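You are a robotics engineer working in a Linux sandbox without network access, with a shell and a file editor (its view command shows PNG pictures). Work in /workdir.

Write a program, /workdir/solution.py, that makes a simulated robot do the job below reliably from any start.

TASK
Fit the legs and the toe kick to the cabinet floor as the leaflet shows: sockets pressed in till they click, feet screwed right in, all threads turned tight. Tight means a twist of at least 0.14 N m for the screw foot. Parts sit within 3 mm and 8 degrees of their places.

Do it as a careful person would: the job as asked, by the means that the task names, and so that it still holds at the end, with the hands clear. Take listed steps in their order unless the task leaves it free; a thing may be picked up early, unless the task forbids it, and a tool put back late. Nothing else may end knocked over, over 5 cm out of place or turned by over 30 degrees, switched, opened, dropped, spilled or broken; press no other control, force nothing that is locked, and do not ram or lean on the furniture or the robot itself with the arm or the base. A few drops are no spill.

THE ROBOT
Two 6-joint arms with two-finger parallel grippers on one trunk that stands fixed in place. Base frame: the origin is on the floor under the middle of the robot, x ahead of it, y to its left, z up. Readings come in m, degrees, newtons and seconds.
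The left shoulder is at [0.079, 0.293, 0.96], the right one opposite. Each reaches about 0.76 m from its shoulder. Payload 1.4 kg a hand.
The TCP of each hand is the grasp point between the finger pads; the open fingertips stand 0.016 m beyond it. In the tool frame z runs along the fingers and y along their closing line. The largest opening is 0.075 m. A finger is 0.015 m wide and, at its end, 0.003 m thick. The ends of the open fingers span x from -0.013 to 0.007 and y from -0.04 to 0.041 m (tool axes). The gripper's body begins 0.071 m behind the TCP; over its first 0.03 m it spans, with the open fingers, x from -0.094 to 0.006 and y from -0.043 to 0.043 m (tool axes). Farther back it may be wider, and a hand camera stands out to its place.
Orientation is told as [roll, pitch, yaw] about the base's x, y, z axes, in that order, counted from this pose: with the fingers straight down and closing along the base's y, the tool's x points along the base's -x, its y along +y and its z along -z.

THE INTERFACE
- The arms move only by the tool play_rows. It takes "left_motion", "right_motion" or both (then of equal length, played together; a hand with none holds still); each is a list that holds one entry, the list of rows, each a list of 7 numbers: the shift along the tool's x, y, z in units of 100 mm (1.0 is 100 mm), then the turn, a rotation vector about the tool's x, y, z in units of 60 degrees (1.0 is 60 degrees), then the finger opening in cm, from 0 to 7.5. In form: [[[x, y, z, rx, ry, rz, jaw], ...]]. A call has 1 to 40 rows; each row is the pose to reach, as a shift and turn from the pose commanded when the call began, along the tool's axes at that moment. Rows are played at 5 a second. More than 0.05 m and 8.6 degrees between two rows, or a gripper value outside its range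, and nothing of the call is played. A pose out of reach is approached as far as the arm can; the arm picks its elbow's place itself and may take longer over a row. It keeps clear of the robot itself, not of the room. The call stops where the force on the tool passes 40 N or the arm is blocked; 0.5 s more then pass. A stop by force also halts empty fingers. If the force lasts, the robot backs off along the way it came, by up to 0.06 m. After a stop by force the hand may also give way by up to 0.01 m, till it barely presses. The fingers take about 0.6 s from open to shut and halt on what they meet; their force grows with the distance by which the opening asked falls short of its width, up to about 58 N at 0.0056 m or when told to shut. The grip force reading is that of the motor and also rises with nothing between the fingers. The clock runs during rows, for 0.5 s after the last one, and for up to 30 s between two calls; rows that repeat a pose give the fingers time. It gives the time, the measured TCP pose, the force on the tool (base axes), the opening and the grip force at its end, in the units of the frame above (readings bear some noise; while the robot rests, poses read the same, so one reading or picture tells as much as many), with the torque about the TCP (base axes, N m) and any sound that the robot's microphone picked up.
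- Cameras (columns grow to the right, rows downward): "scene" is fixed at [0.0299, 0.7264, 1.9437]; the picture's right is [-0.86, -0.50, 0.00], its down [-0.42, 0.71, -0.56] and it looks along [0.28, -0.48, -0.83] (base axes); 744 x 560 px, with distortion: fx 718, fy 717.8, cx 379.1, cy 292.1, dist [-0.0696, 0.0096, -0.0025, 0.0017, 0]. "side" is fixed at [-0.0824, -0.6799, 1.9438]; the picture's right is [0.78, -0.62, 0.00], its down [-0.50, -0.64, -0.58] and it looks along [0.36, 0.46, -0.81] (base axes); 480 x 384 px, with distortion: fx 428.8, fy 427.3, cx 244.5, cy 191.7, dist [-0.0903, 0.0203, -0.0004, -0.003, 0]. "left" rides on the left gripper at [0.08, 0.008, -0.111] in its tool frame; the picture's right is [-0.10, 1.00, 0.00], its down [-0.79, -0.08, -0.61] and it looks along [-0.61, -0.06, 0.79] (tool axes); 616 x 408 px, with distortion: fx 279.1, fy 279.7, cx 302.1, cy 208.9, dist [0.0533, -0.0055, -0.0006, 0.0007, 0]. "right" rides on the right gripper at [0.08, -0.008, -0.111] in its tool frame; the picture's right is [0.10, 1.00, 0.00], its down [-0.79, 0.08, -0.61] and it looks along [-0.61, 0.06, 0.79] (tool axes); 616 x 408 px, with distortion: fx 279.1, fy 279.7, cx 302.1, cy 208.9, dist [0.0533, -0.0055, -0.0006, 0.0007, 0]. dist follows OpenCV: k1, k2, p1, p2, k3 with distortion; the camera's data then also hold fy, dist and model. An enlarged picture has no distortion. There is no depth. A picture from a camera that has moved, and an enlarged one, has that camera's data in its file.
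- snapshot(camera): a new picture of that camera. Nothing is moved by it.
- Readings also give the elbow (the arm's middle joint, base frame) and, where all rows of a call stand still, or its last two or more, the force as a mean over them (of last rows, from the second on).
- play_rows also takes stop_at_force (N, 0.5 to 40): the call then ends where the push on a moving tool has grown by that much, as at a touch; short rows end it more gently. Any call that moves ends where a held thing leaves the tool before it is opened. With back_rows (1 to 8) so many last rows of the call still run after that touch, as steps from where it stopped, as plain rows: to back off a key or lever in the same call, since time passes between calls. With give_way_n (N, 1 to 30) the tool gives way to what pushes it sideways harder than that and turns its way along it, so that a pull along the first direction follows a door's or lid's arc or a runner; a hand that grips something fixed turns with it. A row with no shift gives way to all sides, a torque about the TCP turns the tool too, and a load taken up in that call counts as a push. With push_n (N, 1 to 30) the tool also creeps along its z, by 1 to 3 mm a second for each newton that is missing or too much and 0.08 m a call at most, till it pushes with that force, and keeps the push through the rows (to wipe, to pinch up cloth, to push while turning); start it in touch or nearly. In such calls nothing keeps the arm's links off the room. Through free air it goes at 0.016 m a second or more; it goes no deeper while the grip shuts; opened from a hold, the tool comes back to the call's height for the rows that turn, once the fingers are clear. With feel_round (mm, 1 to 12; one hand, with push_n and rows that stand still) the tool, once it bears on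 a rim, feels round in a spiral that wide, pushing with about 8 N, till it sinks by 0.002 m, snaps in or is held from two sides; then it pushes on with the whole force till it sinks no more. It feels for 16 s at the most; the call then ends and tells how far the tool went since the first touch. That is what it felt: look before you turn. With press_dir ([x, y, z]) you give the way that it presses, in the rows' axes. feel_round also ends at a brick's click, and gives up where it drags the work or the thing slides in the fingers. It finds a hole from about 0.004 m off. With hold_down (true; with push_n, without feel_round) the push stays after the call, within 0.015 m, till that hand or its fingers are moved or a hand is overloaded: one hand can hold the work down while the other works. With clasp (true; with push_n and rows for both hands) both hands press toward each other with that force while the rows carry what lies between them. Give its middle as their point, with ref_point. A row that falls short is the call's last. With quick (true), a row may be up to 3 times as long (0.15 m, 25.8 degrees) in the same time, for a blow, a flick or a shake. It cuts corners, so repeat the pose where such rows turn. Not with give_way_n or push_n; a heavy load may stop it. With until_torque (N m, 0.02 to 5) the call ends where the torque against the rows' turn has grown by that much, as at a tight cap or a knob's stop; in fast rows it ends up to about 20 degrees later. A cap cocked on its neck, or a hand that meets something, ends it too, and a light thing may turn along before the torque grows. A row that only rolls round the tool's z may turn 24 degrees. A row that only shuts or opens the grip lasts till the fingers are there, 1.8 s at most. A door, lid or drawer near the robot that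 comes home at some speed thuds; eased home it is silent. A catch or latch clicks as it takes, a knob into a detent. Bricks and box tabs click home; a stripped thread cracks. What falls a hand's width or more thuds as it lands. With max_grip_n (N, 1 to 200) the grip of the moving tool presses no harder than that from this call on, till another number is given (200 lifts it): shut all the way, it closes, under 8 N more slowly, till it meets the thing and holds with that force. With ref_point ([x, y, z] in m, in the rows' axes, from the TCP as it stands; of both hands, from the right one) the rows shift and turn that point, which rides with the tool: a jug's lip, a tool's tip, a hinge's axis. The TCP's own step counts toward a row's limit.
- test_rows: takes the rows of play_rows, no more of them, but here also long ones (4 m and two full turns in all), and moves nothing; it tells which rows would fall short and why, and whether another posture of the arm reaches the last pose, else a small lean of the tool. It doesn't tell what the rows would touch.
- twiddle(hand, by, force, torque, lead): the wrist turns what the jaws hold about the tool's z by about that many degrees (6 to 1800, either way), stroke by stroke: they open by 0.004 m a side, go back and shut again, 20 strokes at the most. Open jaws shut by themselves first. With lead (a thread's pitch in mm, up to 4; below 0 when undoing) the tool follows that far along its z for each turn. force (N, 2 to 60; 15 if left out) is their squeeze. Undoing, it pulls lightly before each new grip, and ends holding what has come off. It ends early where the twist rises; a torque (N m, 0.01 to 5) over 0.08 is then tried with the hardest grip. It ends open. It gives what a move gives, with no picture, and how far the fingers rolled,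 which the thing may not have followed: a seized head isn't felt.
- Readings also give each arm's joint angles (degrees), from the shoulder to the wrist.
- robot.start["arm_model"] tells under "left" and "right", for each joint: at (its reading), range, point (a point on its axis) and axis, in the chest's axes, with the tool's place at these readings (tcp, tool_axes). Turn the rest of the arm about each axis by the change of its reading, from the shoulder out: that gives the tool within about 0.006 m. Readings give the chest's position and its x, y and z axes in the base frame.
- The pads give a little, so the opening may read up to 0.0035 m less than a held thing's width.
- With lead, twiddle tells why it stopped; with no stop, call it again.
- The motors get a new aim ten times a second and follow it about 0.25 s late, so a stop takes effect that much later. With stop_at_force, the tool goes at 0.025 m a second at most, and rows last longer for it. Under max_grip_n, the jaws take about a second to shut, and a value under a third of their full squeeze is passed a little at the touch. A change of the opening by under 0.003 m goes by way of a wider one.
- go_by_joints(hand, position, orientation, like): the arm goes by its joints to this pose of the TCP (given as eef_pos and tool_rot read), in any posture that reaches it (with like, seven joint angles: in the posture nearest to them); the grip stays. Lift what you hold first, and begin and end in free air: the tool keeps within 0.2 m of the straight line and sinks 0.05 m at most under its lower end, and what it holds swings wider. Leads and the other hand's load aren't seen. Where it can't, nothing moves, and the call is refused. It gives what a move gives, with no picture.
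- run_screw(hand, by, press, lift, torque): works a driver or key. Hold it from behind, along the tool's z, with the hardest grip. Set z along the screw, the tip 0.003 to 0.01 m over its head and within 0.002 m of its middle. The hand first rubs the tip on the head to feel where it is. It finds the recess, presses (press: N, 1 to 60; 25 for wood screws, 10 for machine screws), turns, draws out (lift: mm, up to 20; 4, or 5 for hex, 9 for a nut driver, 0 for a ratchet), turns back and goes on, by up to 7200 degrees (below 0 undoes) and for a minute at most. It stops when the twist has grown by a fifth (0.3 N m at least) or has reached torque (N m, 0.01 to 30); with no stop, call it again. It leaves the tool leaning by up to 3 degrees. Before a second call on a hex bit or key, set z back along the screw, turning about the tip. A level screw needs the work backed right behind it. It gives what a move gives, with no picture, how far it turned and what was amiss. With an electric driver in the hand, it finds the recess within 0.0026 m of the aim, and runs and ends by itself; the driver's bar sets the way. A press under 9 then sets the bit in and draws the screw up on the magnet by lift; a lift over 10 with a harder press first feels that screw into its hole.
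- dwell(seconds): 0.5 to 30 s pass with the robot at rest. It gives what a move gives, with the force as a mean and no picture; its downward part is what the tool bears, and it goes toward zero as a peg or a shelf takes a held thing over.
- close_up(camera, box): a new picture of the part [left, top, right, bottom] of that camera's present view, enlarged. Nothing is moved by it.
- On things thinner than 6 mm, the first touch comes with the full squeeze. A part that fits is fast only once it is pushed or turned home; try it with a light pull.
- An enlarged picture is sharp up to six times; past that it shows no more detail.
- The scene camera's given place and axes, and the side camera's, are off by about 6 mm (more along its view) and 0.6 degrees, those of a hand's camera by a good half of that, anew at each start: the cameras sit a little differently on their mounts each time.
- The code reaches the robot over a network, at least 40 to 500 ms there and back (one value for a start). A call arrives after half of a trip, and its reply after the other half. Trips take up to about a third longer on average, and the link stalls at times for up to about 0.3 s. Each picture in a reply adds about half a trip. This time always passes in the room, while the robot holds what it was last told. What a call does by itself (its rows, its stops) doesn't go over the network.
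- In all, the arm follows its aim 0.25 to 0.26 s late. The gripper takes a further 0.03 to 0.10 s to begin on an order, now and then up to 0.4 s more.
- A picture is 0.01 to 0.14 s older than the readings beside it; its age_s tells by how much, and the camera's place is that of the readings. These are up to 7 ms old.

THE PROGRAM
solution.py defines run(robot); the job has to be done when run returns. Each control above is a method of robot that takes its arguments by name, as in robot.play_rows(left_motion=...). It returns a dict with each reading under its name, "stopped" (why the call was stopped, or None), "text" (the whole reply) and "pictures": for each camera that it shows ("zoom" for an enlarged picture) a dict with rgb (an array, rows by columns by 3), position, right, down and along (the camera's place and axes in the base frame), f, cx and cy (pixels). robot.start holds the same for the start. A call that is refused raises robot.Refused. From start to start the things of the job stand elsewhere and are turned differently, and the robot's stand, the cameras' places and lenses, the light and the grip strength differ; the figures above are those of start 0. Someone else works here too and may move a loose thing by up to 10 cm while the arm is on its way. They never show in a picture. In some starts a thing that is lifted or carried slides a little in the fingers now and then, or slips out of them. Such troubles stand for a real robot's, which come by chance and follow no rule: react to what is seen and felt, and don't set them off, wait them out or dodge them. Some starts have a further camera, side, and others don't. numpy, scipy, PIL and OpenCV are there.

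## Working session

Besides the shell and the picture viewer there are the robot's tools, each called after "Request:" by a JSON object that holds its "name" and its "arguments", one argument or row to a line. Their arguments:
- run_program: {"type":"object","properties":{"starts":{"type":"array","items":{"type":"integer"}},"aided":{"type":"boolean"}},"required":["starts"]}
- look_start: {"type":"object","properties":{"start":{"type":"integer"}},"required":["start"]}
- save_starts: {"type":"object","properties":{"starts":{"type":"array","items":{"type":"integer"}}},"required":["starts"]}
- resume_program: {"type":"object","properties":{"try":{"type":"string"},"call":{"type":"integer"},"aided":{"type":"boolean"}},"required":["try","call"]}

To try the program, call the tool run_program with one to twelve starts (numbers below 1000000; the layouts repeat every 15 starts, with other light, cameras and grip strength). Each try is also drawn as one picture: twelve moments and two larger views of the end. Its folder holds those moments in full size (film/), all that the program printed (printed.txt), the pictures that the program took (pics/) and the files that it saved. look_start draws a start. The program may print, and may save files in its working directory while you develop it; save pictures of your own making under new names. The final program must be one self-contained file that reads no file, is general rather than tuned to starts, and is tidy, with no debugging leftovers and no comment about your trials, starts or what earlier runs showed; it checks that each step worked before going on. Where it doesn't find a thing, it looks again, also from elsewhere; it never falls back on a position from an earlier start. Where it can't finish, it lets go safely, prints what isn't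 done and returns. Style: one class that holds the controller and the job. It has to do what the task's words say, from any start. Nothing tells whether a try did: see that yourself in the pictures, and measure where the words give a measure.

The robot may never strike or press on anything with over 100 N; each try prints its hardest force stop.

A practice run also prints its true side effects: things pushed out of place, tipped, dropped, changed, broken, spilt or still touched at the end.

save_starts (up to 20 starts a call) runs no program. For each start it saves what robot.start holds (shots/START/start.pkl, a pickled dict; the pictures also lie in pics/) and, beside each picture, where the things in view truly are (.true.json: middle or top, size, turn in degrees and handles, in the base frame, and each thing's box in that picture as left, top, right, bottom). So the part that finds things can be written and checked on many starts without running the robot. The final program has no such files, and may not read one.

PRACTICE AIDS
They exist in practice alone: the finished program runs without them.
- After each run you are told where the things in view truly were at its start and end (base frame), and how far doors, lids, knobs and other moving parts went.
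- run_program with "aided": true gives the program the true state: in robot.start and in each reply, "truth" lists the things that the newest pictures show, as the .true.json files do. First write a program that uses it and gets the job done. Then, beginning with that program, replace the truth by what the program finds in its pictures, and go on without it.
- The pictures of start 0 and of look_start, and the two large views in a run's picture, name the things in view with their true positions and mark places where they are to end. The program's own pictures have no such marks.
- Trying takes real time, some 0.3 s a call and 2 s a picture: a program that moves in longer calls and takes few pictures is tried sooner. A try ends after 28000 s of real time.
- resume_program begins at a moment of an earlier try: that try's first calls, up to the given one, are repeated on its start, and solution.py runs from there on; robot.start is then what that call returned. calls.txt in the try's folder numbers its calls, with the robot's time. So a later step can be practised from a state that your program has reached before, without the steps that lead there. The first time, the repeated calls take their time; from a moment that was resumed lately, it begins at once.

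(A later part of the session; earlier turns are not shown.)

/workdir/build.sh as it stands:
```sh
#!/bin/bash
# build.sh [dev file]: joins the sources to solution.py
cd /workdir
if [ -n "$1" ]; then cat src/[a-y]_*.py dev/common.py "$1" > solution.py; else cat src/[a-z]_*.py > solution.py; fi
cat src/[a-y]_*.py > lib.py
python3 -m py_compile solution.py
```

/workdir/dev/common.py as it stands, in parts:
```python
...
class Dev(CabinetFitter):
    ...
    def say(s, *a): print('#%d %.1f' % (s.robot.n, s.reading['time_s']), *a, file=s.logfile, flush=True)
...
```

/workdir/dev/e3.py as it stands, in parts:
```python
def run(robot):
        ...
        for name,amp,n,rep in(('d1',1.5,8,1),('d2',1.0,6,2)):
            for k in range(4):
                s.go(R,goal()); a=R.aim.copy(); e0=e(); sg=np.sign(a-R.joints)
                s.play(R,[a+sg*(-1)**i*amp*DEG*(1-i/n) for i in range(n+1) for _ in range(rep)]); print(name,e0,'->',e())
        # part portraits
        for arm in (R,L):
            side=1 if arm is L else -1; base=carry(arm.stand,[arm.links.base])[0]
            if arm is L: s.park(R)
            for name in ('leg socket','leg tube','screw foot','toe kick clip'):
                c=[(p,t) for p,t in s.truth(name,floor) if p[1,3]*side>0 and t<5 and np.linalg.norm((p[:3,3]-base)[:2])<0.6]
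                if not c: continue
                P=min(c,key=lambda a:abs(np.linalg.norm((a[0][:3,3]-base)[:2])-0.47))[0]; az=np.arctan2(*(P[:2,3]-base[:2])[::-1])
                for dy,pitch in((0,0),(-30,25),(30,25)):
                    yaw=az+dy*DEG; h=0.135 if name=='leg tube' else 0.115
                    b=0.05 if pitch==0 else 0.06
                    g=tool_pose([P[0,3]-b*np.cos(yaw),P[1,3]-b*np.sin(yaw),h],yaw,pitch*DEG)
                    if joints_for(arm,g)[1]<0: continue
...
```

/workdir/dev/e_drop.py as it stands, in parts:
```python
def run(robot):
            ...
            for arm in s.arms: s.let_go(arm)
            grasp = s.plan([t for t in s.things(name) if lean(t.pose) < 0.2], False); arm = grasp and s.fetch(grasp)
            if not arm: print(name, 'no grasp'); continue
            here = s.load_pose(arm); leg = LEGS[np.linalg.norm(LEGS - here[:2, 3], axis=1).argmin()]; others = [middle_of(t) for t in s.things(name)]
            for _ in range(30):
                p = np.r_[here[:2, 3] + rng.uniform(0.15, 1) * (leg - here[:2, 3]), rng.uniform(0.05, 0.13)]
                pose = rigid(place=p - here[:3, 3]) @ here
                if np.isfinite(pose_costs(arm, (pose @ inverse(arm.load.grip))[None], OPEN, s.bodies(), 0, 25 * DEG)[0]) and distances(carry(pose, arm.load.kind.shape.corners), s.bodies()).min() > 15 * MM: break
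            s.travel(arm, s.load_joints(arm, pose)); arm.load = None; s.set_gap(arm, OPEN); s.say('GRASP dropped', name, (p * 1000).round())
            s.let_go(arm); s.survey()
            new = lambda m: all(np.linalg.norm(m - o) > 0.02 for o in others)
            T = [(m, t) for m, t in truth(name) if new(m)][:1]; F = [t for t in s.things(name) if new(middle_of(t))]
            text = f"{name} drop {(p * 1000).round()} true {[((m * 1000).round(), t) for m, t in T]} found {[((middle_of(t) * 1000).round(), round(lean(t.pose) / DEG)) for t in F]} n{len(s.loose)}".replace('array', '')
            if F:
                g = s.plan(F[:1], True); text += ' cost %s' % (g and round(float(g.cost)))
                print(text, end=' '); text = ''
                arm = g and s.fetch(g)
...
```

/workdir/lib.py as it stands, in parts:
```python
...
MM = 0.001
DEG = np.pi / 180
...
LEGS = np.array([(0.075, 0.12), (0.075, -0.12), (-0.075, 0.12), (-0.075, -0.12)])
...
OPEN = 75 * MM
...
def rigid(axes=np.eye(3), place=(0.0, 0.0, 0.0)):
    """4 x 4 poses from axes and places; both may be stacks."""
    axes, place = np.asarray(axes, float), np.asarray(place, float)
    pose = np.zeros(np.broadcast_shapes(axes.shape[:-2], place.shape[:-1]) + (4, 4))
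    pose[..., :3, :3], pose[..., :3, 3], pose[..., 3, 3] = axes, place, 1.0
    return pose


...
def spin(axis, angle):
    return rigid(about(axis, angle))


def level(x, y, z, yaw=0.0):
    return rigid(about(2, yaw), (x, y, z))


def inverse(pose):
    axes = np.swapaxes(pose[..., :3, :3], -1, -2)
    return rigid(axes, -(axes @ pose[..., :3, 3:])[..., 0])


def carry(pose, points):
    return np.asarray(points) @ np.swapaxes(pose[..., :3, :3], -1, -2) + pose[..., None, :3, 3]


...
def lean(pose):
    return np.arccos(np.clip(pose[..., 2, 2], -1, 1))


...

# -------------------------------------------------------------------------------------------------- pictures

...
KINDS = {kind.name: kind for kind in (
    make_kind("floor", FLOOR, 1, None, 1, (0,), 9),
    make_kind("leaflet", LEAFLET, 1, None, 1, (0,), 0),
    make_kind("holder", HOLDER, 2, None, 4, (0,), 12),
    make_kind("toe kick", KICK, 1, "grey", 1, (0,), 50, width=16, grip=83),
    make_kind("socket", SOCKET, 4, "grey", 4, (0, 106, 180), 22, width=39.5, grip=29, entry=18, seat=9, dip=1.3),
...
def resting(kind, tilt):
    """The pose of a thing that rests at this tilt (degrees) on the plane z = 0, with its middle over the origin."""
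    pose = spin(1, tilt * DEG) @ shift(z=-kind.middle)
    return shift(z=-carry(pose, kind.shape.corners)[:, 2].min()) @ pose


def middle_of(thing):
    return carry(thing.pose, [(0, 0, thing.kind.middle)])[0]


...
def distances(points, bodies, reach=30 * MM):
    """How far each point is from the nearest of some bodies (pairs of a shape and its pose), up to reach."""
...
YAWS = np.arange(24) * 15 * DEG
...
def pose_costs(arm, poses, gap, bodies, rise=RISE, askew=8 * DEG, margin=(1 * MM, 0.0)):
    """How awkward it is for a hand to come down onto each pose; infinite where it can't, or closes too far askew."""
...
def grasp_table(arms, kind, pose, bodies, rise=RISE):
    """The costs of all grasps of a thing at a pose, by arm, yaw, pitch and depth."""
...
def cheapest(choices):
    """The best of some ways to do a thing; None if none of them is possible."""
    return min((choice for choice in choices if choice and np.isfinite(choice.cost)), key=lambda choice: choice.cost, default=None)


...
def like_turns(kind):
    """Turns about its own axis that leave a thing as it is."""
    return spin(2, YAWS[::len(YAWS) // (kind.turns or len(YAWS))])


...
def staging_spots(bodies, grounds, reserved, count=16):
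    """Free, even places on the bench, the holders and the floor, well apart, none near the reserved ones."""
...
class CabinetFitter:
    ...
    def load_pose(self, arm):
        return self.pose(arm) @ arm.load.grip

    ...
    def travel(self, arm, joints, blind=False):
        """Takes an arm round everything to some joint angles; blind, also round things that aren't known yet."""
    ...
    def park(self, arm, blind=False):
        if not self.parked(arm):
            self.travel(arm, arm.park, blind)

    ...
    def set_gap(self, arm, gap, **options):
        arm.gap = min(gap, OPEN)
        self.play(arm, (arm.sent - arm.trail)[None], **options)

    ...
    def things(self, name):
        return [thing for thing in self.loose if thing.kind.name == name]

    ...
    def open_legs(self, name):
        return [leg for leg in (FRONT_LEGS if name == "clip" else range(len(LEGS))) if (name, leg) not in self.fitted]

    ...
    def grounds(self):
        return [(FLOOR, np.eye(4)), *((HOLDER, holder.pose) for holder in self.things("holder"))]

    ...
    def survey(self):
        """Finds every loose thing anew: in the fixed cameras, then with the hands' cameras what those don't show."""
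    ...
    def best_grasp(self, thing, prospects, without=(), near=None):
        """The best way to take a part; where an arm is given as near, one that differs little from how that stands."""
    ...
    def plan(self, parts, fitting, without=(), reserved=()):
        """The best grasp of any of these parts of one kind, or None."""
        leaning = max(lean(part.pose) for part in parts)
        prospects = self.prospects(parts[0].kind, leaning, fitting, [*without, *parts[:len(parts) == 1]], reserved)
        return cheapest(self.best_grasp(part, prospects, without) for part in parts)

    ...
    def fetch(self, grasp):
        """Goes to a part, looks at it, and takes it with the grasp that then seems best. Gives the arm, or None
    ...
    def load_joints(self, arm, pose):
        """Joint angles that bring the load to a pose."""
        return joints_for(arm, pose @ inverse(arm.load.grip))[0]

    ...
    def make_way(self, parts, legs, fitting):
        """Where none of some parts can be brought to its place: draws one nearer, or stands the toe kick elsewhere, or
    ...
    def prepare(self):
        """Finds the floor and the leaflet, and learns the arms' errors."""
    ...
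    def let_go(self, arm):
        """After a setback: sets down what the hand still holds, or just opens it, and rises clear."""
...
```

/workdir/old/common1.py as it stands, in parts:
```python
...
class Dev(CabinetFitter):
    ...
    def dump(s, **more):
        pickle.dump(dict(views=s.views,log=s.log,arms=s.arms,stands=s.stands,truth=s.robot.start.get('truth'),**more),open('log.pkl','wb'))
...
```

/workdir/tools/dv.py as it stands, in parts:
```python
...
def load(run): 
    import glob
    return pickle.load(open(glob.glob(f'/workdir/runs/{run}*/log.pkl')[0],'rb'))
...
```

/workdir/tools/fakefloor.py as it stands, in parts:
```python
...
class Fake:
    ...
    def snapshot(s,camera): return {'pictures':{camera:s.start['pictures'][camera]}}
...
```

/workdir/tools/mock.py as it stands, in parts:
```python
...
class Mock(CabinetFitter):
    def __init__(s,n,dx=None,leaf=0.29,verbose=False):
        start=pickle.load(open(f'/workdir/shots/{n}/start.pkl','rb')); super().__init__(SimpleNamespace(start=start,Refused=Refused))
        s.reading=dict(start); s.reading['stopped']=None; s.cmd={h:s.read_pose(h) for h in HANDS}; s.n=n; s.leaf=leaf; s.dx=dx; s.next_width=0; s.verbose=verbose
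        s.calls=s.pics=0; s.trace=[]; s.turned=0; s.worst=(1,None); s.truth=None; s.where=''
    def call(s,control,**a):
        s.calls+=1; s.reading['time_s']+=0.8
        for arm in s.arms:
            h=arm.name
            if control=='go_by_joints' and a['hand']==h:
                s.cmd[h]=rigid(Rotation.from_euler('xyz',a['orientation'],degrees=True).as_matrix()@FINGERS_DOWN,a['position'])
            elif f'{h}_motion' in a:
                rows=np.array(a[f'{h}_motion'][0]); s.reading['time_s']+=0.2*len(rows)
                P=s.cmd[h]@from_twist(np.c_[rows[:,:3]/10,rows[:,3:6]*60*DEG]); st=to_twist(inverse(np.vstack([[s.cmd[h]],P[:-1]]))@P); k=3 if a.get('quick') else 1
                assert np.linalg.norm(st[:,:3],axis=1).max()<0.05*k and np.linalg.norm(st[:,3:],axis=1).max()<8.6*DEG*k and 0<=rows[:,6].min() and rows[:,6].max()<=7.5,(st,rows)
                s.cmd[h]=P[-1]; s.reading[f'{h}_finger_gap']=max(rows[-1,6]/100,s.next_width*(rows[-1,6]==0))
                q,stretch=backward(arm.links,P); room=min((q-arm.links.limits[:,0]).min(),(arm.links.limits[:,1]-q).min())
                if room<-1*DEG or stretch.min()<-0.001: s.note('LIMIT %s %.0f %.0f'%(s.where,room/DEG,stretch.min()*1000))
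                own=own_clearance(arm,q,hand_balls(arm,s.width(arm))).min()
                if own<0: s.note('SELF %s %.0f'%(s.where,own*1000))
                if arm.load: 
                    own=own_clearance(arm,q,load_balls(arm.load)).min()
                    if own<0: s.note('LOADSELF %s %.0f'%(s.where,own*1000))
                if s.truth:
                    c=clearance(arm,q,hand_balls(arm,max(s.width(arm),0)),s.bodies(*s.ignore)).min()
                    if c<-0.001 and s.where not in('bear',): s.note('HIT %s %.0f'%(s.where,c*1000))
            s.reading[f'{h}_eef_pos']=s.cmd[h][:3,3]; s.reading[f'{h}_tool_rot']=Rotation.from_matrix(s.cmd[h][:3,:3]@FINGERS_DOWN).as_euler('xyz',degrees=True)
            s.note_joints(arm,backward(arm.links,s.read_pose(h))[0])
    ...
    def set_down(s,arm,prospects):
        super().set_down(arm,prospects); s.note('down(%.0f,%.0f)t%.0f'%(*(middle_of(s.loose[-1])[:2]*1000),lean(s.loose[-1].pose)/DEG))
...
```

```bash
cd /workdir; cat src/f_plan.py; cat src/d_parts.py
```

```text
# -------------------------------------------------------------------------------------------------- planning
# The hand and the arm are balls (x, y, z, radius) that must keep clear of the things and of the robot itself.

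def lattice(x, y, z, step):
    sides = (np.linspace(low, high, 1 + int(np.ceil((high - low) / step))) for low, high in (x, y, z))
    return np.array([(*point, 0.0) for point in itertools.product(*sides)]) * MM


FINGER_BALLS = np.vstack([lattice((near, far), (0, thick), (z, z), 30) for z, near, far, thick in (
    (16, -10, 4, 3), (5, -13, 5, 5.5), (-5, -16, 6, 8), (-20, -25, 7, 14), (-35, -35, 7, 20), (-56, -100, 8, 29))])
BODY_BALLS = np.vstack([lattice((-94, 6), (-43, 43), (-101, -62), 40), lattice((-30, 6), (-12, 12), (-62, -62), 18),
                        np.array([(-44, 0, -125, 30), (-44, 0, -166, 40), *((x, 0, -124, 8) for x in (20, 45, 70))]) * MM])
CAMERA_BALLS = lattice((-13, 13), (-13, 13), (-26, 0), 26)
SLAB = joined(prism(box((-160, 160), (-435, 435)), 790, 860, spacing=1000))  # what the arms stand on, in the robot's base frame

HAND_ROOM = lattice((-100, 95), (-46, 46), (-206, -71), 200)[:, :3]

# A grasp is a yaw and a pitch in the thing's own axes, with the TCP a short or a longer way back from the thing's axis.
YAWS = np.arange(24) * 15 * DEG
PITCHES = np.r_[-180:-30:10, -30:80:5, 80:180:10] * DEG
BACKS = np.array([5 * MM, 11.5 * MM])
PAD = np.array([-3 * MM, 0, 0])  # the middle of the finger pads in the tool's axes
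SPARE = 18 * MM  # how much wider than a thing the fingers open
RISE = 45 * MM  # how far over a place the hand arrives and leaves
NIP_RISE = 25 * MM  # the same where the arm is at full stretch
HOVER = 25 * MM  # how far over its leg a part is aimed
STAGING = 14.0  # the cost of setting a thing down and taking it anew
MOST_SETBACKS, MOST_STEPS = 30, 90
# Looks at the floor's holes: the hand's turn and pitch (degrees), and how far back from the middle and how high it is.
CALIBRATION = ((0, 0, 0.06, 0.20), (-65, 0, 0.05, 0.17), (-30, 22, 0.13, 0.19), (0, 38, 0.16, 0.17), (30, 22, 0.13, 0.19),
               (65, 0, 0.05, 0.17), (10, 8, 0.03, 0.15), (-15, 15, 0.1, 0.22), (20, 30, 0.18, 0.22), (-40, 8, 0.08, 0.2),
               (45, 10, 0.08, 0.2), (0, 25, 0.12, 0.15))


def hand_balls(arm, gap):
    finger = FINGER_BALLS + (0, gap / 2, 0, 0)
    return np.vstack([finger, finger * (1, -1, 1, 1), BODY_BALLS, np.c_[carry(arm.mount, CAMERA_BALLS[:, :3]), np.zeros(8)]])


def load_balls(load):
    points = load.kind.shape.edges[:, :3]
    points = carry(load.grip, points[np.linspace(0, len(points) - 1, 150).astype(int)])
    return np.c_[points, np.zeros(len(points))]


def robot_shape(arm, joints, links=True):
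    """Bodies that take in the robot's slab and an arm's foot, and also its links and its gripper's body."""
    corners = [arm.links.base - 0.1 * UP, arm.links.base, *(arm_points(arm.links, joints) if links else ())]
    ball = 52 * MM * unit(lattice((-1, 1), (-1, 1), (-1, 1), 1)[::2, :3] + 1e-9)
    bodies = [SLAB.corners, *(np.vstack([a + ball, b + ball]) for a, b in zip(corners, corners[1:]))]
    bodies += [carry(forward(arm.links, joints), HAND_ROOM)] * links
    return SimpleNamespace(solids=[convex(body) for body in bodies]), true_stand(arm, arm.errors)


def from_rod(points, start, end):
    start, way = start[..., None, :], (end - start)[..., None, :]
    share = np.clip(((points - start) * way).sum(-1) / (way * way).sum(-1), 0, 1)
    return np.linalg.norm(points - start - share[..., None] * way, axis=-1)


def own_clearance(arm, joints, balls):
    """How near the balls come to the robot's slab, and to the arm's own foot and upper part."""
    links, poses = arm.links, forward(arm.links, joints)
    clear = np.full(len(joints), 30 * MM)
    low, high = SLAB.corners.min(0), SLAB.corners.max(0)
    near = poses[:, 0, 3] < high[0] + np.abs(balls[:, :3]).max() + 30 * MM
    points, elbow = carry(poses[near], balls[:, :3]), arm_points(links, joints[near])[0]
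    outside = np.maximum(low - points, points - high)
    slab = np.linalg.norm(np.maximum(outside, 0), axis=-1) + np.minimum(outside.max(-1), 0)
    foot = from_rod(points, links.base - 0.1 * UP, links.base) - 46 * MM
    upper = from_rod(points, links.base + links.shoulder * unit((elbow - links.base) * (1, 1, 0)), elbow) - 43 * MM
    clear[near] = (np.min([slab, foot, upper], 0) - balls[:, 3]).min(1, initial=30 * MM)
    return clear


def clearance(arm, joints, balls, bodies):
    """How near the balls, the wrist and the forearm come to some bodies."""
    elbow, pitch, wrist = (carry(true_stand(arm, arm.errors), point) for point in arm_points(arm.links, joints))
    motor = wrist + 70 * MM * unit(np.cross(wrist - pitch, np.cross(UP, pitch - elbow)))
    links = np.stack([motor, *(pitch + (elbow - pitch) * share for share in (0, 0.2, 0.4, 0.6))], 1)
    points = np.concatenate([carry(true_pose(arm, joints), balls[:, :3]), links], 1)
    radii = np.r_[balls[:, 3], [40 * MM] * 5]
    thin = radii < 10 * MM
    return np.minimum((distances(points[:, thin], bodies, 38 * MM) - radii[thin]).min(1),
                      (distances(points[:, ~thin], bodies, 70 * MM) - radii[~thin]).min(1))


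def pose_costs(arm, poses, gap, bodies, rise=RISE, askew=8 * DEG, margin=(1 * MM, 0.0)):
    """How awkward it is for a hand to come down onto each pose; infinite where it can't, or closes too far askew."""
    costs = np.full(len(poses), np.inf)
    fits = np.nonzero((poses[:, 2, 2] < -0.2) & (np.abs(poses[:, 2, 1]) < np.sin(askew)))[0]
    (joints, room), (raised, more_room) = (joints_for(arm, shift(z=z) @ poses[fits]) for z in (0, rise))
    room = np.minimum(room, more_room)
    fits, joints, raised, room = (column[room > margin[1]] for column in (fits, joints, raised, room))
    if len(fits):
        balls = hand_balls(arm, gap)
        own = np.minimum(own_clearance(arm, joints, balls), own_clearance(arm, raised, balls))
        clear = np.minimum(clearance(arm, joints, balls, bodies), own - 4 * MM)
        cost = (np.maximum(10 * MM - clear, 0) / (2.5 * MM)) ** 2 + (np.maximum(8 * DEG - room, 0) / (4 * DEG)) ** 2
        cost += (np.maximum(25 * MM - own, 0) / (9 * MM)) ** 2
        cost += 0.5 * joints[:, 5] ** 2 + 2 * joints[:, 4] ** 2 + 2 * (np.pi - lean(poses[fits])) ** 2
        costs[fits] = np.where(clear > margin[0], cost + 10 * (len(arm.sightings) < 5), np.inf)
    return costs


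def in_sight(arm, poses, point, bodies):
    """Whether the hand's camera, with the hand at each pose, sees a point past the bodies that don't lie right at it."""
    cameras, seen = (poses @ arm.mount)[:, :3, 3], np.ones(len(poses), bool)
    for shape, pose in bodies:
        if seen.any() and 6 * MM < distances(point[None], [(shape, pose)], 0.15)[0] < 0.15:
            seen &= ~hidden(cameras, point, shape.solids, pose, 4 * MM)
    return seen


def grasp_poses(place, yaw, pitch, back):
    return tool_pose(place, yaw, pitch) @ rigid(place=-PAD - np.multiply.outer(back, UP))


def closes_freely(kind, poses, width):
    """Whether the hand, at these poses in a thing's axes, can close on it without meeting it anywhere else."""
    balls = np.vstack([(FINGER_BALLS + (0, (width + spare) / 2, 0, 0)) * (1, side, 1, 1)
                       for spare in (9 * MM, SPARE) for side in (1, -1)] + [BODY_BALLS])
    clear = distances(carry(poses, balls[:, :3]), [(kind.shape, np.eye(4))]) - balls[:, 3] * (balls[:, 3] < 10 * MM)
    return clear.min(-1, initial=1) > 3 * MM


def width_at(kind, grasp):
    """How wide a thing is for a hand at some pose in its axes."""
    return np.where(grasp[..., 2, 2] > 0.57, FROM_BELOW.get(kind.name, (kind.grip, kind.width))[1], kind.width)[()]


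@lru_cache(None)
def grasps(name):
    """The grasps of a kind of thing by yaw, pitch and depth, and what speaks against each."""
    kind = KINDS[name]
    yaw, pitch, back = np.meshgrid(YAWS, PITCHES, BACKS, indexing="ij")
    poses = grasp_poses(kind.grip * UP, yaw, pitch, back)
    free, below = closes_freely(kind, poses, kind.width), width_at(kind, poses) != kind.width
    if name in FROM_BELOW:
        poses[below] = shift(z=FROM_BELOW[name][0] - kind.grip) @ poses[below]
        free[below] = closes_freely(kind, poses[below], FROM_BELOW[name][1])
    free &= (name != "socket") | (np.abs(wrap(yaw, np.pi / 2)) < DEG)
    liking = {"tube": 28 * DEG, "clip": 10 * DEG}.get(name, 0.0)
    costs = 3 * (back > BACKS[0]) + 1.5 * (pitch - liking) ** 2 + 6 * (name == "tube") * (np.abs(pitch) < 17 * DEG)
    return poses, np.where(free, costs, np.inf)


def grasp_table(arms, kind, pose, bodies, rise=RISE):
    """The costs of all grasps of a thing at a pose, by arm, yaw, pitch and depth."""
    poses, costs = grasps(kind.name)
    widths = width_at(kind, poses)
    table = np.full((len(arms), *costs.shape), np.inf, np.float32)
    for number, arm in enumerate(arms):
        for width in np.unique(widths):
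            usable = np.isfinite(costs) & (widths == width)
            table[number][usable] = pose_costs(arm, pose @ poses[usable], width + SPARE, bodies, rise) + costs[usable] / 2
        fits = np.isfinite(table[number])
        seen = in_sight(arm, shift(z=rise) @ pose @ poses[fits], carry(pose, [kind.middle * UP])[0], bodies)
        table[number][fits] += np.where(seen, 0, np.inf)
    return table


def hooks(clip):
    """Ways for the shut fingertips to hook into the ring of a clip, and what speaks against each."""
    yaw, roll, pitch, inset = np.array(list(itertools.product(YAWS, np.arange(-2, 3) * 45 * DEG, np.arange(25, 66, 5) * DEG,
                                                              np.array([-4, 2, 8]) * MM))).T
    room = (17.7 * MM + inset) * np.tan(np.where(roll == 0, 85, 76) * DEG - pitch)
    hands = tool_pose(np.zeros(3), yaw, pitch) @ spin(2, roll)
    tips = carry(hands, np.vstack([FINGER_BALLS[:4, :3], FINGER_BALLS[:4, :3] * (1, -1, 1)]))
    hands[:, :2, 3] = inset[:, None] * np.c_[np.cos(yaw), np.sin(yaw)] - tips.mean(1)[:, :2]
    hands[:, 2, 3] = 18 * MM - np.clip(room - 2 * MM, 4 * MM, 8 * MM) - tips[..., 2].min(1)
    costs = np.where(room > 5 * MM, (np.maximum(12 * MM - room, 0) / (2 * MM)) ** 2 + (inset / (4 * MM)) ** 2, np.inf)
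    return SimpleNamespace(hands=clip.pose @ hands, costs=costs, turns=np.eye(4)[None], gap=0.0, back=np.eye(4), lift=0.0)


def edge_pinches(foot):
    """The same for the rolled hand to pinch the edge of an upright foot's head."""
    yaw, roll, pitch = np.array(list(itertools.product(YAWS / DEG, (-90, 90), (70, 75)))).T * DEG
    hands = foot.pose @ tool_pose((0, 0, 34 * MM), yaw, pitch) @ spin(2, roll) @ rigid(place=-PAD - 33 * MM * UP)
    return SimpleNamespace(hands=hands, costs=6.0 * (pitch < 72 * DEG), turns=np.eye(4)[None], gap=34 * MM,
                           back=shift(z=-22 * MM), lift=5 * MM)


def skew_pinches(part):
    """The same for the wide open hand to take a fallen part askew; a tube turns into line as the fingers shut."""
    tube = part.kind.name == "tube"
    ways = [(skew, height) for skew in range(-50, 51, 10) for height in ((35, 45, 55, 65, 75) if tube else (part.kind.grip / MM,))
            if (abs(height - 55) + 17 * np.tan(abs(skew) * DEG) < 27 if tube else abs(skew) <= 40)]
    skew, height, side, pitch = np.array([(*way, side, pitch) for way in ways for side in (0, 180) for pitch in range(15, 61, 5)]).T
    places = carry(part.pose, np.outer(height * MM, UP))
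    hands = grasp_poses(places, np.arctan2(*part.pose[1::-1, 2]) + (side + skew) * DEG, pitch * DEG, 8 * MM)
    fingers = np.vstack([(FINGER_BALLS[:, :3] + (0, OPEN / 2, 0)) * (1, sign, 1) for sign in (1, -1)])
    room = distances(carry(hands, fingers), [(part.kind.shape, part.pose)]).min(1)
    costs = np.where(room > 3 * MM, (skew / 15) ** 2 + (np.maximum(8 * MM - room, 0) / (2 * MM)) ** 2, np.inf)
    turns = rigid(place=places) @ spin(2, skew * DEG * tube) @ rigid(place=-places)
    return SimpleNamespace(hands=hands, costs=costs, turns=turns, gap=OPEN, back=np.eye(4), lift=0.0)


def cheapest(choices):
    """The best of some ways to do a thing; None if none of them is possible."""
    return min((choice for choice in choices if choice and np.isfinite(choice.cost)), key=lambda choice: choice.cost, default=None)


def best_nip(arms, part, bodies):
    """The best way to get at a part from farther off than by any grasp and to draw it towards an arm along a free lane."""
    if lean(part.pose) < 10 * DEG and part.kind.name in ("clip", "foot"):
        how = hooks(part) if part.kind.name == "clip" else edge_pinches(part)
    elif 30 * DEG < lean(part.pose) < 150 * DEG and part.kind.name in ("tube", "foot"):
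        how = skew_pinches(part)
    else:
        return None
    choices, obstacles = [], [body for body in bodies if body[0] is not BENCH]
    for arm in arms:
        costs = how.costs + pose_costs(arm, how.hands, how.gap, bodies, 0, np.pi / 2)
        over = shift(z=NIP_RISE) @ how.hands @ how.back
        costs += pose_costs(arm, over, how.gap, bodies, 0, np.pi / 2) / 2
        costs[~in_sight(arm, over, middle_of(part), bodies)] = np.inf
        best = np.argsort(costs)[:min(np.isfinite(costs).sum(), 12)]
        inward = unit((carry(arm.stand, [arm.links.base])[0] - part.pose[:3, 3]) * (1, 1, 0))
        held = shift(z=5 * MM) @ how.turns[best % len(how.turns)] @ part.pose
        for turn, length in itertools.product(np.arange(-75, 76, 15) * DEG, (35 * MM, 50 * MM, 70 * MM)) if len(best) else ():
            lane = rigid(place=np.outer((0.5, 1), about(2, turn) @ inward * length))
            free = distances(carry(lane[:, None] @ held, part.kind.shape.edges[:, :3]), obstacles).min((0, 2))
            if free.max() > 4 * MM:
                total = sum(pose_costs(arm, step @ how.hands[best] @ how.back, how.gap, bodies, NIP_RISE, np.pi / 2) for step in lane) / 2
                total += costs[best] + np.where(free > 4 * MM, (100 * MM - length * np.cos(turn) - free) / (3 * MM), np.inf)
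                choices.append(SimpleNamespace(cost=total.min() + STAGING, arm=arm, part=part, how=how, way=lane[1, :3, 3],
                                               hand=how.hands[best[total.argmin()]]))
    return cheapest(choices)


def best_shove(arms, part, bodies, grounds, random):
    """The best way for the shut fingertips to tip a part over that can't be taken as it lies, or to push it out into the open."""
    points, middle = carry(part.pose, part.kind.shape.edges[:, :3]), middle_of(part)
    obstacles = [body for body in bodies if body[0] is not BENCH]
    least = min(distances(points + 5 * MM * UP, obstacles).min(), 5 * MM) - 2 * MM
    lanes = []
    for turn, length in itertools.product(np.arctan2(*part.pose[1::-1, 2]) + YAWS, np.array([25, 50, 80, 120]) * MM):
        along = about(2, turn)[:, 0]
        free = distances(points + 5 * MM * UP + np.outer(np.linspace(0.2, 1, 5), along * length)[:, None], obstacles).min(1)
        outside = np.maximum(np.abs(middle + along * length - (0.05, 0, 0))[:2] - (0.2, 0.46), 0).sum()
        uneven = np.ptp(ground_height(points + along * length, grounds)) > 0
        if free.min() > least:
            cost = (length / 7 - free[-1] + 2 * outside) / (1.5 * MM) + 25 * uneven + 15 * along @ part.pose[:3, 2]
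            lanes.append((cost + random.uniform(0, 6), along, length))
    yaw, pitch, share = np.array(list(itertools.product(YAWS[::2], np.arange(0, 51, 10) * DEG, (0.4, 0.6, 0.8)))).T
    choices, how = [], SimpleNamespace(gap=0.0, back=np.eye(4), lift=0.0)
    for (cost, along, length), arm in itertools.product(sorted(lanes, key=lambda lane: lane[0])[:16], arms):
        behind = (middle + along * (((points - middle) @ along).min() - 15 * MM)) * (1, 1, 0)
        heights = points[:, 2].min() + share * np.ptp(points[:, 2])
        hands = tool_pose(behind + np.outer(heights, UP), yaw, pitch) @ shift(z=-FINGER_BALLS[0, 2])
        way, over = along * (length + 10 * MM), shift(z=NIP_RISE) @ hands
        costs = cost + pose_costs(arm, hands, 0.0, [*bodies, (part.kind.shape, part.pose)], NIP_RISE) + 30 * (share - 0.6) ** 2
        costs += sum(pose_costs(arm, shift(*way * step) @ hands, 0.0, bodies) for step in (0.5, 1)) / 2
        costs[~in_sight(arm, over, middle, bodies) | (carry(inverse(over), [middle])[:, 0, 0] < -10 * MM)] = np.inf
        choices.append(SimpleNamespace(cost=costs.min(), arm=arm, part=part, how=how, way=way, hand=hands[costs.argmin()]))
    return cheapest(choices)


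def grazes(grasp, body):
    """Whether the open hand comes so near a body with a planned grasp that it may well touch it."""
    joints = joints_for(grasp.arm, (grasp.thing.pose @ grasp.pose)[None])[0]
    return clearance(grasp.arm, joints, hand_balls(grasp.arm, grasp.gap), [body])[0] < 5 * MM


def blindness(grasp):
    """What speaks against a grasp for fitting: from a hand that leans far, the camera hardly sees the leg below."""
    return np.maximum(np.arcsin(-grasp[..., 2, 0].clip(-1, 1)) - 42 * DEG, 0) / (0.6 * DEG)


def like_turns(kind):
    """Turns about its own axis that leave a thing as it is."""
    return spin(2, YAWS[::len(YAWS) // (kind.turns or len(YAWS))])


def folded(kind, table):
    """A table for a thing that may take any of its like turns; it is shorter by the yaws that are then the same."""
    return table.reshape(len(table), len(like_turns(kind)), -1, *table.shape[2:]).min(1)


def staging_costs(direct, tables, risks):
    """Given the cost of going straight to a goal from each grasp, and the tables of some resting poses, the least cost
    onward from each grasp, and from each of the resting poses."""
    held, resting_costs = direct, np.zeros(len(tables))
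    for _ in range(3):
        resting_costs = (tables + held).min((1, 2, 3, 4)) + STAGING + risks
        held = np.minimum(direct, (tables + resting_costs[:, None, None, None, None]).min(0))
    return held, resting_costs


def way_up(arm, joints, height, outward):
    """Joint angles along a line that takes the hand higher. It draws in where the arm would be too short, and moves
    out by a share of the height where the hand is near the arm's foot."""
    links = arm.links
    offset = arm_points(links, joints)[1] - links.base
    height = np.clip(0.38 - offset[2], 0, height)
    heights = np.linspace(0, height, 1 + int(np.ceil(height / 0.04)))[1:, None]
    out, up = np.hypot(*offset[:2]), offset[2] + heights
    span = links.upper + links.fore - (15 * MM if outward else 5 * MM) - np.linalg.norm(hand_offset(arm.errors)) / 2
    longest = np.sqrt(span ** 2 - up ** 2) + links.shoulder
    wanted = np.clip(out, np.minimum(out + outward * heights, 0.28), longest)
    raised = backward(links, rigid(place=(wanted / out - 1) * offset * (1, 1, 0) + heights * UP) @ forward(links, joints))[0]
    return np.vstack([joints, np.clip(raised, links.limits[:, 0] + DEG, links.limits[:, 1] - DEG)])


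def through(corners, step=2 * DEG):
    """Joint angles along straight lines through the corners."""
    return np.vstack([corners[0], *(np.linspace(a, b, 2 + int(np.abs(b - a).max() / step))[1:] for a, b in zip(corners, corners[1:]))])


def find_route(arm, start, end, balls, bodies):
    """The stretches (corners in joint space) of a way that keeps well clear of everything, or as clear as may be; else None."""
    lifts = [(0, 0), *itertools.product((0.03, 0.06, 0.1, 0.15, 0.2), (0, 1))]
    ups, downs = ([(lift[0], way_up(arm, joints, *lift)) for lift in lifts] for joints in (start, end))
    routes = []
    for (a, up), (b, down) in itertools.product(ups, downs):
        routes.append((a + b + 0.3 * abs(a - b), [up, [up[-1], down[-1]], down[::-1]]))
        for share in (0.5, 0.0, 1.0) if a == b > 0.09 else ():
            hub = start + (end - start) * share
            hub[1:5] = np.array([5, 90, 70, 0]) * DEG
            routes.append((1 + a, [up, [up[-1], hub, down[-1]], down[::-1]]))
    best, least = None, 18 * MM
    for _, stretches in sorted(routes, key=lambda route: route[0]):
        path = np.vstack([through(stretch) for stretch in stretches])
        clear = np.minimum(clearance(arm, path, balls, bodies), own_clearance(arm, path, balls) + 12 * MM)
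        poses = forward(arm.links, path)
        wanted = np.minimum(np.minimum(*(clear[n] - 2 * MM + 0.25 * apart(poses, poses[n]) for n in (0, -1))), 26 * MM)
        lack = (wanted - clear).max()
        if lack < least and clear.min() > min(clear[0], clear[-1], 12 * MM) - 4 * MM:
            best, least = [stretch for stretch in stretches if len(stretch) > 1], lack - 1 * MM
            if lack <= 0:
                break
    return best


def staging_spots(bodies, grounds, reserved, count=16):
    """Free, even places on the bench, the holders and the floor, well apart, none near the reserved ones."""
    places = np.mgrid[-0.15:0.26:0.015, -0.465:0.47:0.015, 0:1].reshape(3, -1).T
    places[:, 2] = ground_height(places, grounds)
    ring = np.c_[disc(72, 12) * MM, np.zeros(12)]
    even = (ground_height((places[:, None] + ring).reshape(-1, 3), grounds).reshape(-1, 12) == places[:, 2:]).all(1)
    standing = [(shape, pose) for shape, pose in bodies if all(shape is not ground for ground in (BENCH, FLOOR, HOLDER))]
    free = np.where(even, distances(places + 12 * MM * UP, standing, 0.09), 0)
    pockets = [(pocket, 45 * MM) for shape, pose in grounds if shape is HOLDER for pocket in carry(pose, POCKETS)]
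    for place, reach in (*reserved, *pockets):
        free[np.linalg.norm(places[:, :2] - place[:2], axis=1) < reach] = 0
    spots = []
    while len(spots) < count and free.max() > 42 * MM:
        spots.append(places[(free - 0.02 * np.linalg.norm(places, axis=1) * (free > 0)).argmax()])
        free[np.linalg.norm(places - spots[-1], axis=1) < 75 * MM] = 0
    return spots


def finger_shape():
    """One finger in the tool's axes, with its pad in the plane y = 0."""
    rings = [(16, -10, 4, 3), (-5, -16, 6, 8), (-35, -35, 7, 20), (-55, -50, 8, 29), (-71, -100, 8, 29)]
    corners = [np.array([(x, y, z) for x in (near, far) for y in (0, thick)]) * MM for z, near, far, thick in rings]
    return SimpleNamespace(solids=[convex(np.vstack(pair)) for pair in zip(corners, corners[1:])])


FINGER = finger_shape()
PALM = prism(box((-94, 7), (-45, 45)), -101, -62, spacing=200)


def gripper_screens(tcp, gap):
    return [(PALM, tcp), (FINGER, tcp @ shift(y=gap / 2)), (FINGER, tcp @ shift(y=-gap / 2) @ np.diag([1.0, -1.0, 1.0, 1.0]))]


# Each part's origin is the middle of its lowest face as it is fitted; the clip's tab points along -x.
SOCKET = joined(prism(square(53.2), 10, 13.5), prism(square(39.5), 13.5, 37), prism(square(19.8), 14, 37, solid=False),
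                *(prism(disc(7, 12) + peg / MM, 0, 10) for peg in PEGS))
BARREL, SPIGOT = prism(disc(34), 20, 91), prism(square(17.6), 0, 20, spacing=1.5)
TUBE = joined(BARREL, prism(disc(26.8), 20, 91, solid=False), SPIGOT)
FOOT = joined(prism(disc(54.2), 26.5, 41.3), prism(disc(23.8, 24), 0, 26.5),
              prism(disc(45.3), 41, 42, solid=False), prism(disc(40.8), 41, 42, solid=False))
CLIP = joined(prism(disc(42.5), 0, 18), prism(disc(35.4), 0, 18, solid=False), prism(box((-34.3, -20.5), (-4, 4)), 0, 18),
              prism(np.array([(-10.7, 0), (10.7, 0), (10.7, 12), (6, 18), (-6, 18), (-10.7, 12)]), -37.1, -34.3,
                    spin(2, np.pi / 2) @ spin(0, np.pi / 2)))
TAB_POINTS = np.array([*itertools.product((-33, -30, -27, -24), (0,), (4, 9, 14)),
                       *itertools.product((-35.7,), (-7, -4, 4, 7), (3, 7, 11))]) * MM  # inside the clip's neck and tab
ORANGE = 1.5  # a clip shows more than this much red to its green, the bench less
# The toe kick's origin is the middle of its back's lower edge; its channels face +x.
KICK = joined(prism(box((-16, 0), (-180, 180)), 0, 100, spacing=6),
              *(prism(box((0, depth), sorted((y + side * inner, y + side * outer))), low, high, spacing=5)
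                for y in (-120, 120) for side in (-1, 1)
                for depth, inner, outer, low, high in ((7, 5.8, 15.2, 11.5, 58), (0.6, 15.2, 25.6, 15, 54.5))))
STAND_TOP = 6 * MM
STAND_SHAPE = joined(prism(box((-38, 22), (-92, 92)), -6, 0, spacing=20),
                     *(prism(box((-28, 12), (y - 14, y + 14)), 0, 20, spacing=20) for y in (-70, 70)))
POCKETS = np.array([(x, y, 6 * MM) for x in (-45 * MM, 45 * MM) for y in (-45 * MM, 45 * MM)])
HOLDER = joined(prism(square(160), 0, 24, spacing=6), *(prism(disc(27, 16) + pocket[:2] / MM, 6, 24, solid=False) for pocket in POCKETS))
LEG_HOLES = joined(*(prism(disc(8, 12) + peg / MM, 17, 18, solid=False) for peg in PEGS))
FLOOR = joined(prism(box(np.divide(FLOOR_X, MM), np.divide(FLOOR_Y, MM)), 0, FLOOR_TOP / MM, spacing=8))
LEAFLET = joined(prism(box((0, 0.5), (-210, 210)), 4, 301, spin(1, 30 * DEG), spacing=12),
                 prism(box((2, 200), (-210, 210)), 0, 1, spacing=12))
LEAFLET_ROOM = joined(prism(np.array([(0, 0), (200, 0), (152, 263)]), -213, 213, spin(0, np.pi / 2), spacing=600))
# The bench, with the room that is left to the equipment beside the job.
BENCH = joined(prism(square(3000), -50, 0, spacing=3000), prism(box((80, 600), (500, 1000)), 0, 55, spacing=3000))


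def make_kind(name, shape, count, colour, turns, tilts, middle, **lengths):
    """A kind of thing: how many there are, under how many turns it looks alike (0 if round), the tilts (degrees) at
    which it can rest and the height of its middle. The fingers take it at the height grip, where it has its width.
    It first meets its leg at the height entry, sinks by dip at least where it finds the opening, and goes down to seat."""
    return SimpleNamespace(name=name, shape=shape, count=count, colour=colour, turns=turns, tilts=tilts, middle=middle * MM,
                           large=bool(np.ptp(shape.corners[:, 1]) > 0.1), **{key: value * MM for key, value in lengths.items()})


KINDS = {kind.name: kind for kind in (
    make_kind("floor", FLOOR, 1, None, 1, (0,), 9),
    make_kind("leaflet", LEAFLET, 1, None, 1, (0,), 0),
    make_kind("holder", HOLDER, 2, None, 4, (0,), 12),
    make_kind("toe kick", KICK, 1, "grey", 1, (0,), 50, width=16, grip=83),
    make_kind("socket", SOCKET, 4, "grey", 4, (0, 106, 180), 22, width=39.5, grip=29, entry=18, seat=9, dip=1.3),
    make_kind("tube", TUBE, 4, "grey", 4, (0, 90, 180), 55, width=34, grip=67, entry=46, seat=24.5, dip=2),
    make_kind("clip", CLIP, 2, "orange", 1, (0,), 9, width=42.5, grip=14, entry=115.5, seat=46, dip=2),
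    make_kind("foot", FOOT, 4, "grey", 0, (0, 60, 90, 180), 32, width=54.2, grip=35, entry=115.5, seat=111, dip=2.3))}
LEG_PARTS = ("socket", "tube", "clip", "foot")
LARGE_THINGS = ("holder", "toe kick")
FROM_BELOW = {"socket": (12 * MM, 53.2 * MM), "foot": (11 * MM, 23.8 * MM)}  # the grip and width at the flange and at the stem
THREAD_PITCH = 5 * MM
FOOT_HOME = 96 * MM
OVER_FOOT = 140 * MM  # a hand that would hold a foot this high is clear of one on its tube
CLIP_SLACK = 3 * DEG  # how far a clip's tab may point aside
TIGHT = 0.42  # N m, well over the twist that counts as tight
KICK_WEIGHT = 4.0  # N
CLICK_FORCE = 20.0  # N
DRAG_FORCE = 18.0  # N, well over what it takes to slide the floor
KICK_GAP = 55 * MM
KICK_LIFT = 40 * MM  # this high, the channels are over the tabs and the lower edge still meets them
KICK_HOME = shift(-112.5 * MM, 0, FLOOR_TOP)
KICK_READY = shift(-134 * MM, 0, FLOOR_TOP)  # where the toe kick is stood before it is hung
```

```bash
cd /workdir; cat > dev/e_drop2.py <<'EOF'
def run(robot):
    pickle.dump(robot.start, open('start.pkl', 'wb'))
    s = Dev(robot); s.prepare(); s.survey(); s.surveyed = True
    seed = int(abs(robot.start['pictures']['scene']['position'][0]) * 1e4); rng = np.random.default_rng(seed + 1)
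    TRUE = dict(socket='leg socket', tube='leg tube', clip='toe kick clip', foot='screw foot')
    late = lambda minutes: time.time() - s.t0 > 60 * minutes
    def truth(name):
        out = []
        for cam in s.stands:
            for t in s.robot.snapshot(camera=cam).get('truth', []):
                if t['name'] == TRUE[name]: out.append((carry(s.arms[0].stand, [t['centre']])[0], t['tilt']))
        return out
    def again():
        for arm in s.arms: s.let_go(arm)
        s.survey(); s.surveyed = True
    def turned_prospects(kind, part, tilt):
        bodies = s.bodies(part); alike = like_turns(kind)
        rests, tables = [], []
        for spot in staging_spots(s.bodies(), s.grounds(), [(leg, 85 * MM) for leg in LEGS])[:8]:
            for yaw in YAWS[::2] if 0 < tilt < 180 else YAWS[:1]:
                rest = level(*spot, yaw) @ resting(kind, tilt)
                table = grasp_table(s.arms, kind, rest, bodies)
                for turn in range(0, 24, 6 if kind.name == 'socket' and tilt < 180 else 1):
                    rests.append(rest @ spin(2, YAWS[turn])); tables.append(np.roll(table, -turn, 1))
        return SimpleNamespace(held=np.min(tables, 0), rests=np.array(rests), rest_costs=np.zeros(len(rests)))
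    def flip(name, new):
        kind = KINDS[name]
        parts = [t for t in s.things(name) if lean(t.pose) < 0.2]
        for tilt in ((106, 180) if name == 'socket' else (90, 180)):
            grasp = cheapest(s.best_grasp(p, turned_prospects(kind, p, tilt)) for p in parts)
            if not grasp: print(name, 'no flip to', tilt); return
            others = [middle_of(t) for t in s.things(name) if t is not grasp.thing]
            new[:] = others
            arm = s.fetch(grasp)
            if not arm: print(name, 'no fetch'); return
            s.set_down(arm, grasp.prospects); parts = [s.loose[-1]]
    def drop(name, others, parts):
        grasp = s.plan(parts, False)
        if not grasp: return False
        others[:] = [middle_of(t) for t in s.things(name) if t is not grasp.thing]
        arm = s.fetch(grasp)
        if not arm: return False
        here = s.load_pose(arm); leg = LEGS[np.linalg.norm(LEGS - here[:2, 3], axis=1).argmin()]
        for _ in range(60):
            p = np.r_[here[:2, 3] + rng.uniform(0.1, 0.9) * (leg - here[:2, 3]), rng.uniform(0.08, 0.17)]
            pose = rigid(place=p - here[:3, 3]) @ here @ spin(0, rng.normal() * 0.3) @ spin(1, rng.normal() * 0.3)
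            if np.isfinite(pose_costs(arm, (pose @ inverse(arm.load.grip))[None], OPEN, s.bodies(), 0, 25 * DEG)[0]) and distances(carry(pose, arm.load.kind.shape.corners), s.bodies()).min() > 15 * MM: break
        s.travel(arm, s.load_joints(arm, pose)); arm.load = None; s.set_gap(arm, OPEN); s.say('GRASP dropped', name, (p * 1000).round())
        return True
    def state(name, others):
        new = lambda m: all(np.linalg.norm(m - o) > 0.02 for o in others)
        T = [(m, t) for m, t in truth(name) if new(m)][:1]; F = [t for t in s.things(name) if new(middle_of(t))]
        print(f"  {name} true {[((m * 1000).round(), t) for m, t in T]} found {[((middle_of(t) * 1000).round(), round(lean(t.pose) / DEG)) for t in F]} n{len(s.loose)} {(time.time() - s.t0) / 60:.0f}min".replace('array', ''))
        return F[:1]
    def recover(name, others):
        for _ in range(6):
            try:
                if not s.surveyed: again()
                F = state(name, others)
                if not F or late(36): return
                g = s.plan(F, True)
                if g and lean(F[0].pose) < 0.2: print('  recovered'); return
                print('  plan', g and round(float(g.cost)))
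                g = g or s.make_way(F, LEGS[s.open_legs(name)], True)
                arm = g and s.fetch(g)
                if arm: s.set_down(arm, g.prospects)
            except (RuntimeError, ValueError) as e:
                print('  trouble', e); s.surveyed = False; s.setbacks += 1
    jobs = [['flip socket', 'drop clip', 'drop foot'], ['flip foot', 'drop clip', 'drop socket'], ['drop clip', 'drop socket', 'flip foot'], ['drop foot', 'drop clip', 'flip socket']][seed % 4]
    for job in jobs:
        how, name = job.split(); others = []
        if late(26): break
        print(job)
        try:
            if how == 'flip':
                flip(name, others); again()
            else:
                parts = [t for t in s.things(name) if lean(t.pose) < 0.2]
                for _ in range(3):
                    if late(28) or not parts or not drop(name, others, parts): break
                    again(); parts = state(name, others)
                    if parts and (lean(parts[0].pose) > 115 * DEG or not s.plan(parts, True)): break
            recover(name, others)
        except (RuntimeError, ValueError) as e:
            print(name, 'trouble', e)
            try: again()
            except RuntimeError as e: print('again', e)
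    for arm in s.arms: s.let_go(arm); s.park(arm)
EOF
./build.sh dev/e_drop2.py; sed -n 1,60p tools/mock.py
```

```text
"""Runs the planner through a layout with perfect sight and touch.  mock.py N [J4 zero deg] [leaflet x]"""
import sys,time,os,traceback; sys.path.insert(0,'/workdir/tools')
from world import *
import lib
class Refused(Exception): pass
def perfect(views,shape,guess,spread,screens=(),starts=4): return SimpleNamespace(pose=guess.copy(),score=0.9,count=999,merit=0.9)
lib.fit_shape=perfect; lib.square_up=lambda view,pose,screens: pose
class Mock(CabinetFitter):
    def __init__(s,n,dx=None,leaf=0.29,verbose=False):
        start=pickle.load(open(f'/workdir/shots/{n}/start.pkl','rb')); super().__init__(SimpleNamespace(start=start,Refused=Refused))
        s.reading=dict(start); s.reading['stopped']=None; s.cmd={h:s.read_pose(h) for h in HANDS}; s.n=n; s.leaf=leaf; s.dx=dx; s.next_width=0; s.verbose=verbose
        s.calls=s.pics=0; s.trace=[]; s.turned=0; s.worst=(1,None); s.truth=None; s.where=''
    def call(s,control,**a):
        s.calls+=1; s.reading['time_s']+=0.8
        for arm in s.arms:
            h=arm.name
            if control=='go_by_joints' and a['hand']==h:
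                s.cmd[h]=rigid(Rotation.from_euler('xyz',a['orientation'],degrees=True).as_matrix()@FINGERS_DOWN,a['position'])
            elif f'{h}_motion' in a:
                rows=np.array(a[f'{h}_motion'][0]); s.reading['time_s']+=0.2*len(rows)
                P=s.cmd[h]@from_twist(np.c_[rows[:,:3]/10,rows[:,3:6]*60*DEG]); st=to_twist(inverse(np.vstack([[s.cmd[h]],P[:-1]]))@P); k=3 if a.get('quick') else 1
                assert np.linalg.norm(st[:,:3],axis=1).max()<0.05*k and np.linalg.norm(st[:,3:],axis=1).max()<8.6*DEG*k and 0<=rows[:,6].min() and rows[:,6].max()<=7.5,(st,rows)
                s.cmd[h]=P[-1]; s.reading[f'{h}_finger_gap']=max(rows[-1,6]/100,s.next_width*(rows[-1,6]==0))
                q,stretch=backward(arm.links,P); room=min((q-arm.links.limits[:,0]).min(),(arm.links.limits[:,1]-q).min())
                if room<-1*DEG or stretch.min()<-0.001: s.note('LIMIT %s %.0f %.0f'%(s.where,room/DEG,stretch.min()*1000))
                own=own_clearance(arm,q,hand_balls(arm,s.width(arm))).min()
                if own<0: s.note('SELF %s %.0f'%(s.where,own*1000))
                if arm.load: 
                    own=own_clearance(arm,q,load_balls(arm.load)).min()
                    if own<0: s.note('LOADSELF %s %.0f'%(s.where,own*1000))
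                if s.truth:
                    c=clearance(arm,q,hand_balls(arm,max(s.width(arm),0)),s.bodies(*s.ignore)).min()
                    if c<-0.001 and s.where not in('bear',): s.note('HIT %s %.0f'%(s.where,c*1000))
            s.reading[f'{h}_eef_pos']=s.cmd[h][:3,3]; s.reading[f'{h}_tool_rot']=Rotation.from_matrix(s.cmd[h][:3,:3]@FINGERS_DOWN).as_euler('xyz',degrees=True)
            s.note_joints(arm,backward(arm.links,s.read_pose(h))[0])
    ignore=()
    def note(s,t):
        if not s.trace or s.trace[-1].split()[:2]!=t.split()[:2]:
            s.trace.append(t)
            if s.verbose: print('  %.0f cpu %.0f'%(s.reading['time_s'],time.process_time()),t,flush=True)
    def leaning(s,*a,**k): return np.zeros(6)
    def photo(s,name,points=None,margin=0.15):
        s.pics+=1; s.reading['time_s']+=0.4; return SimpleNamespace(pose=s.camera_pose(name),name=name)
    def find_floor(s):
        fn=f'/workdir/tools/found{s.n}.pkl'
        if os.path.exists(fn):
            F=pickle.load(open(fn,'rb')); s.things0=[SimpleNamespace(kind=KINDS[k],pose=P) for k,P in F['things']]
            for arm,old in zip(s.arms,F['arms']):
                arm.stand=old.stand
                if s.dx is None: arm.errors=old.errors.copy()
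        else:
            f,s.things0=world(s.n)
            for arm,old in zip(s.arms,f.arms): arm.stand=old.stand
        if os.environ.get('SH'):
            B=inverse(level(*np.array(eval(os.environ['SH']))*(MM,MM,0,DEG)))
            for arm in s.arms: arm.stand=B@arm.stand
            for t in s.things0: t.pose=B@t.pose
            s.B=B
        if s.dx is not None:
            for arm in s.arms: arm.errors[3]=s.dx*DEG
```

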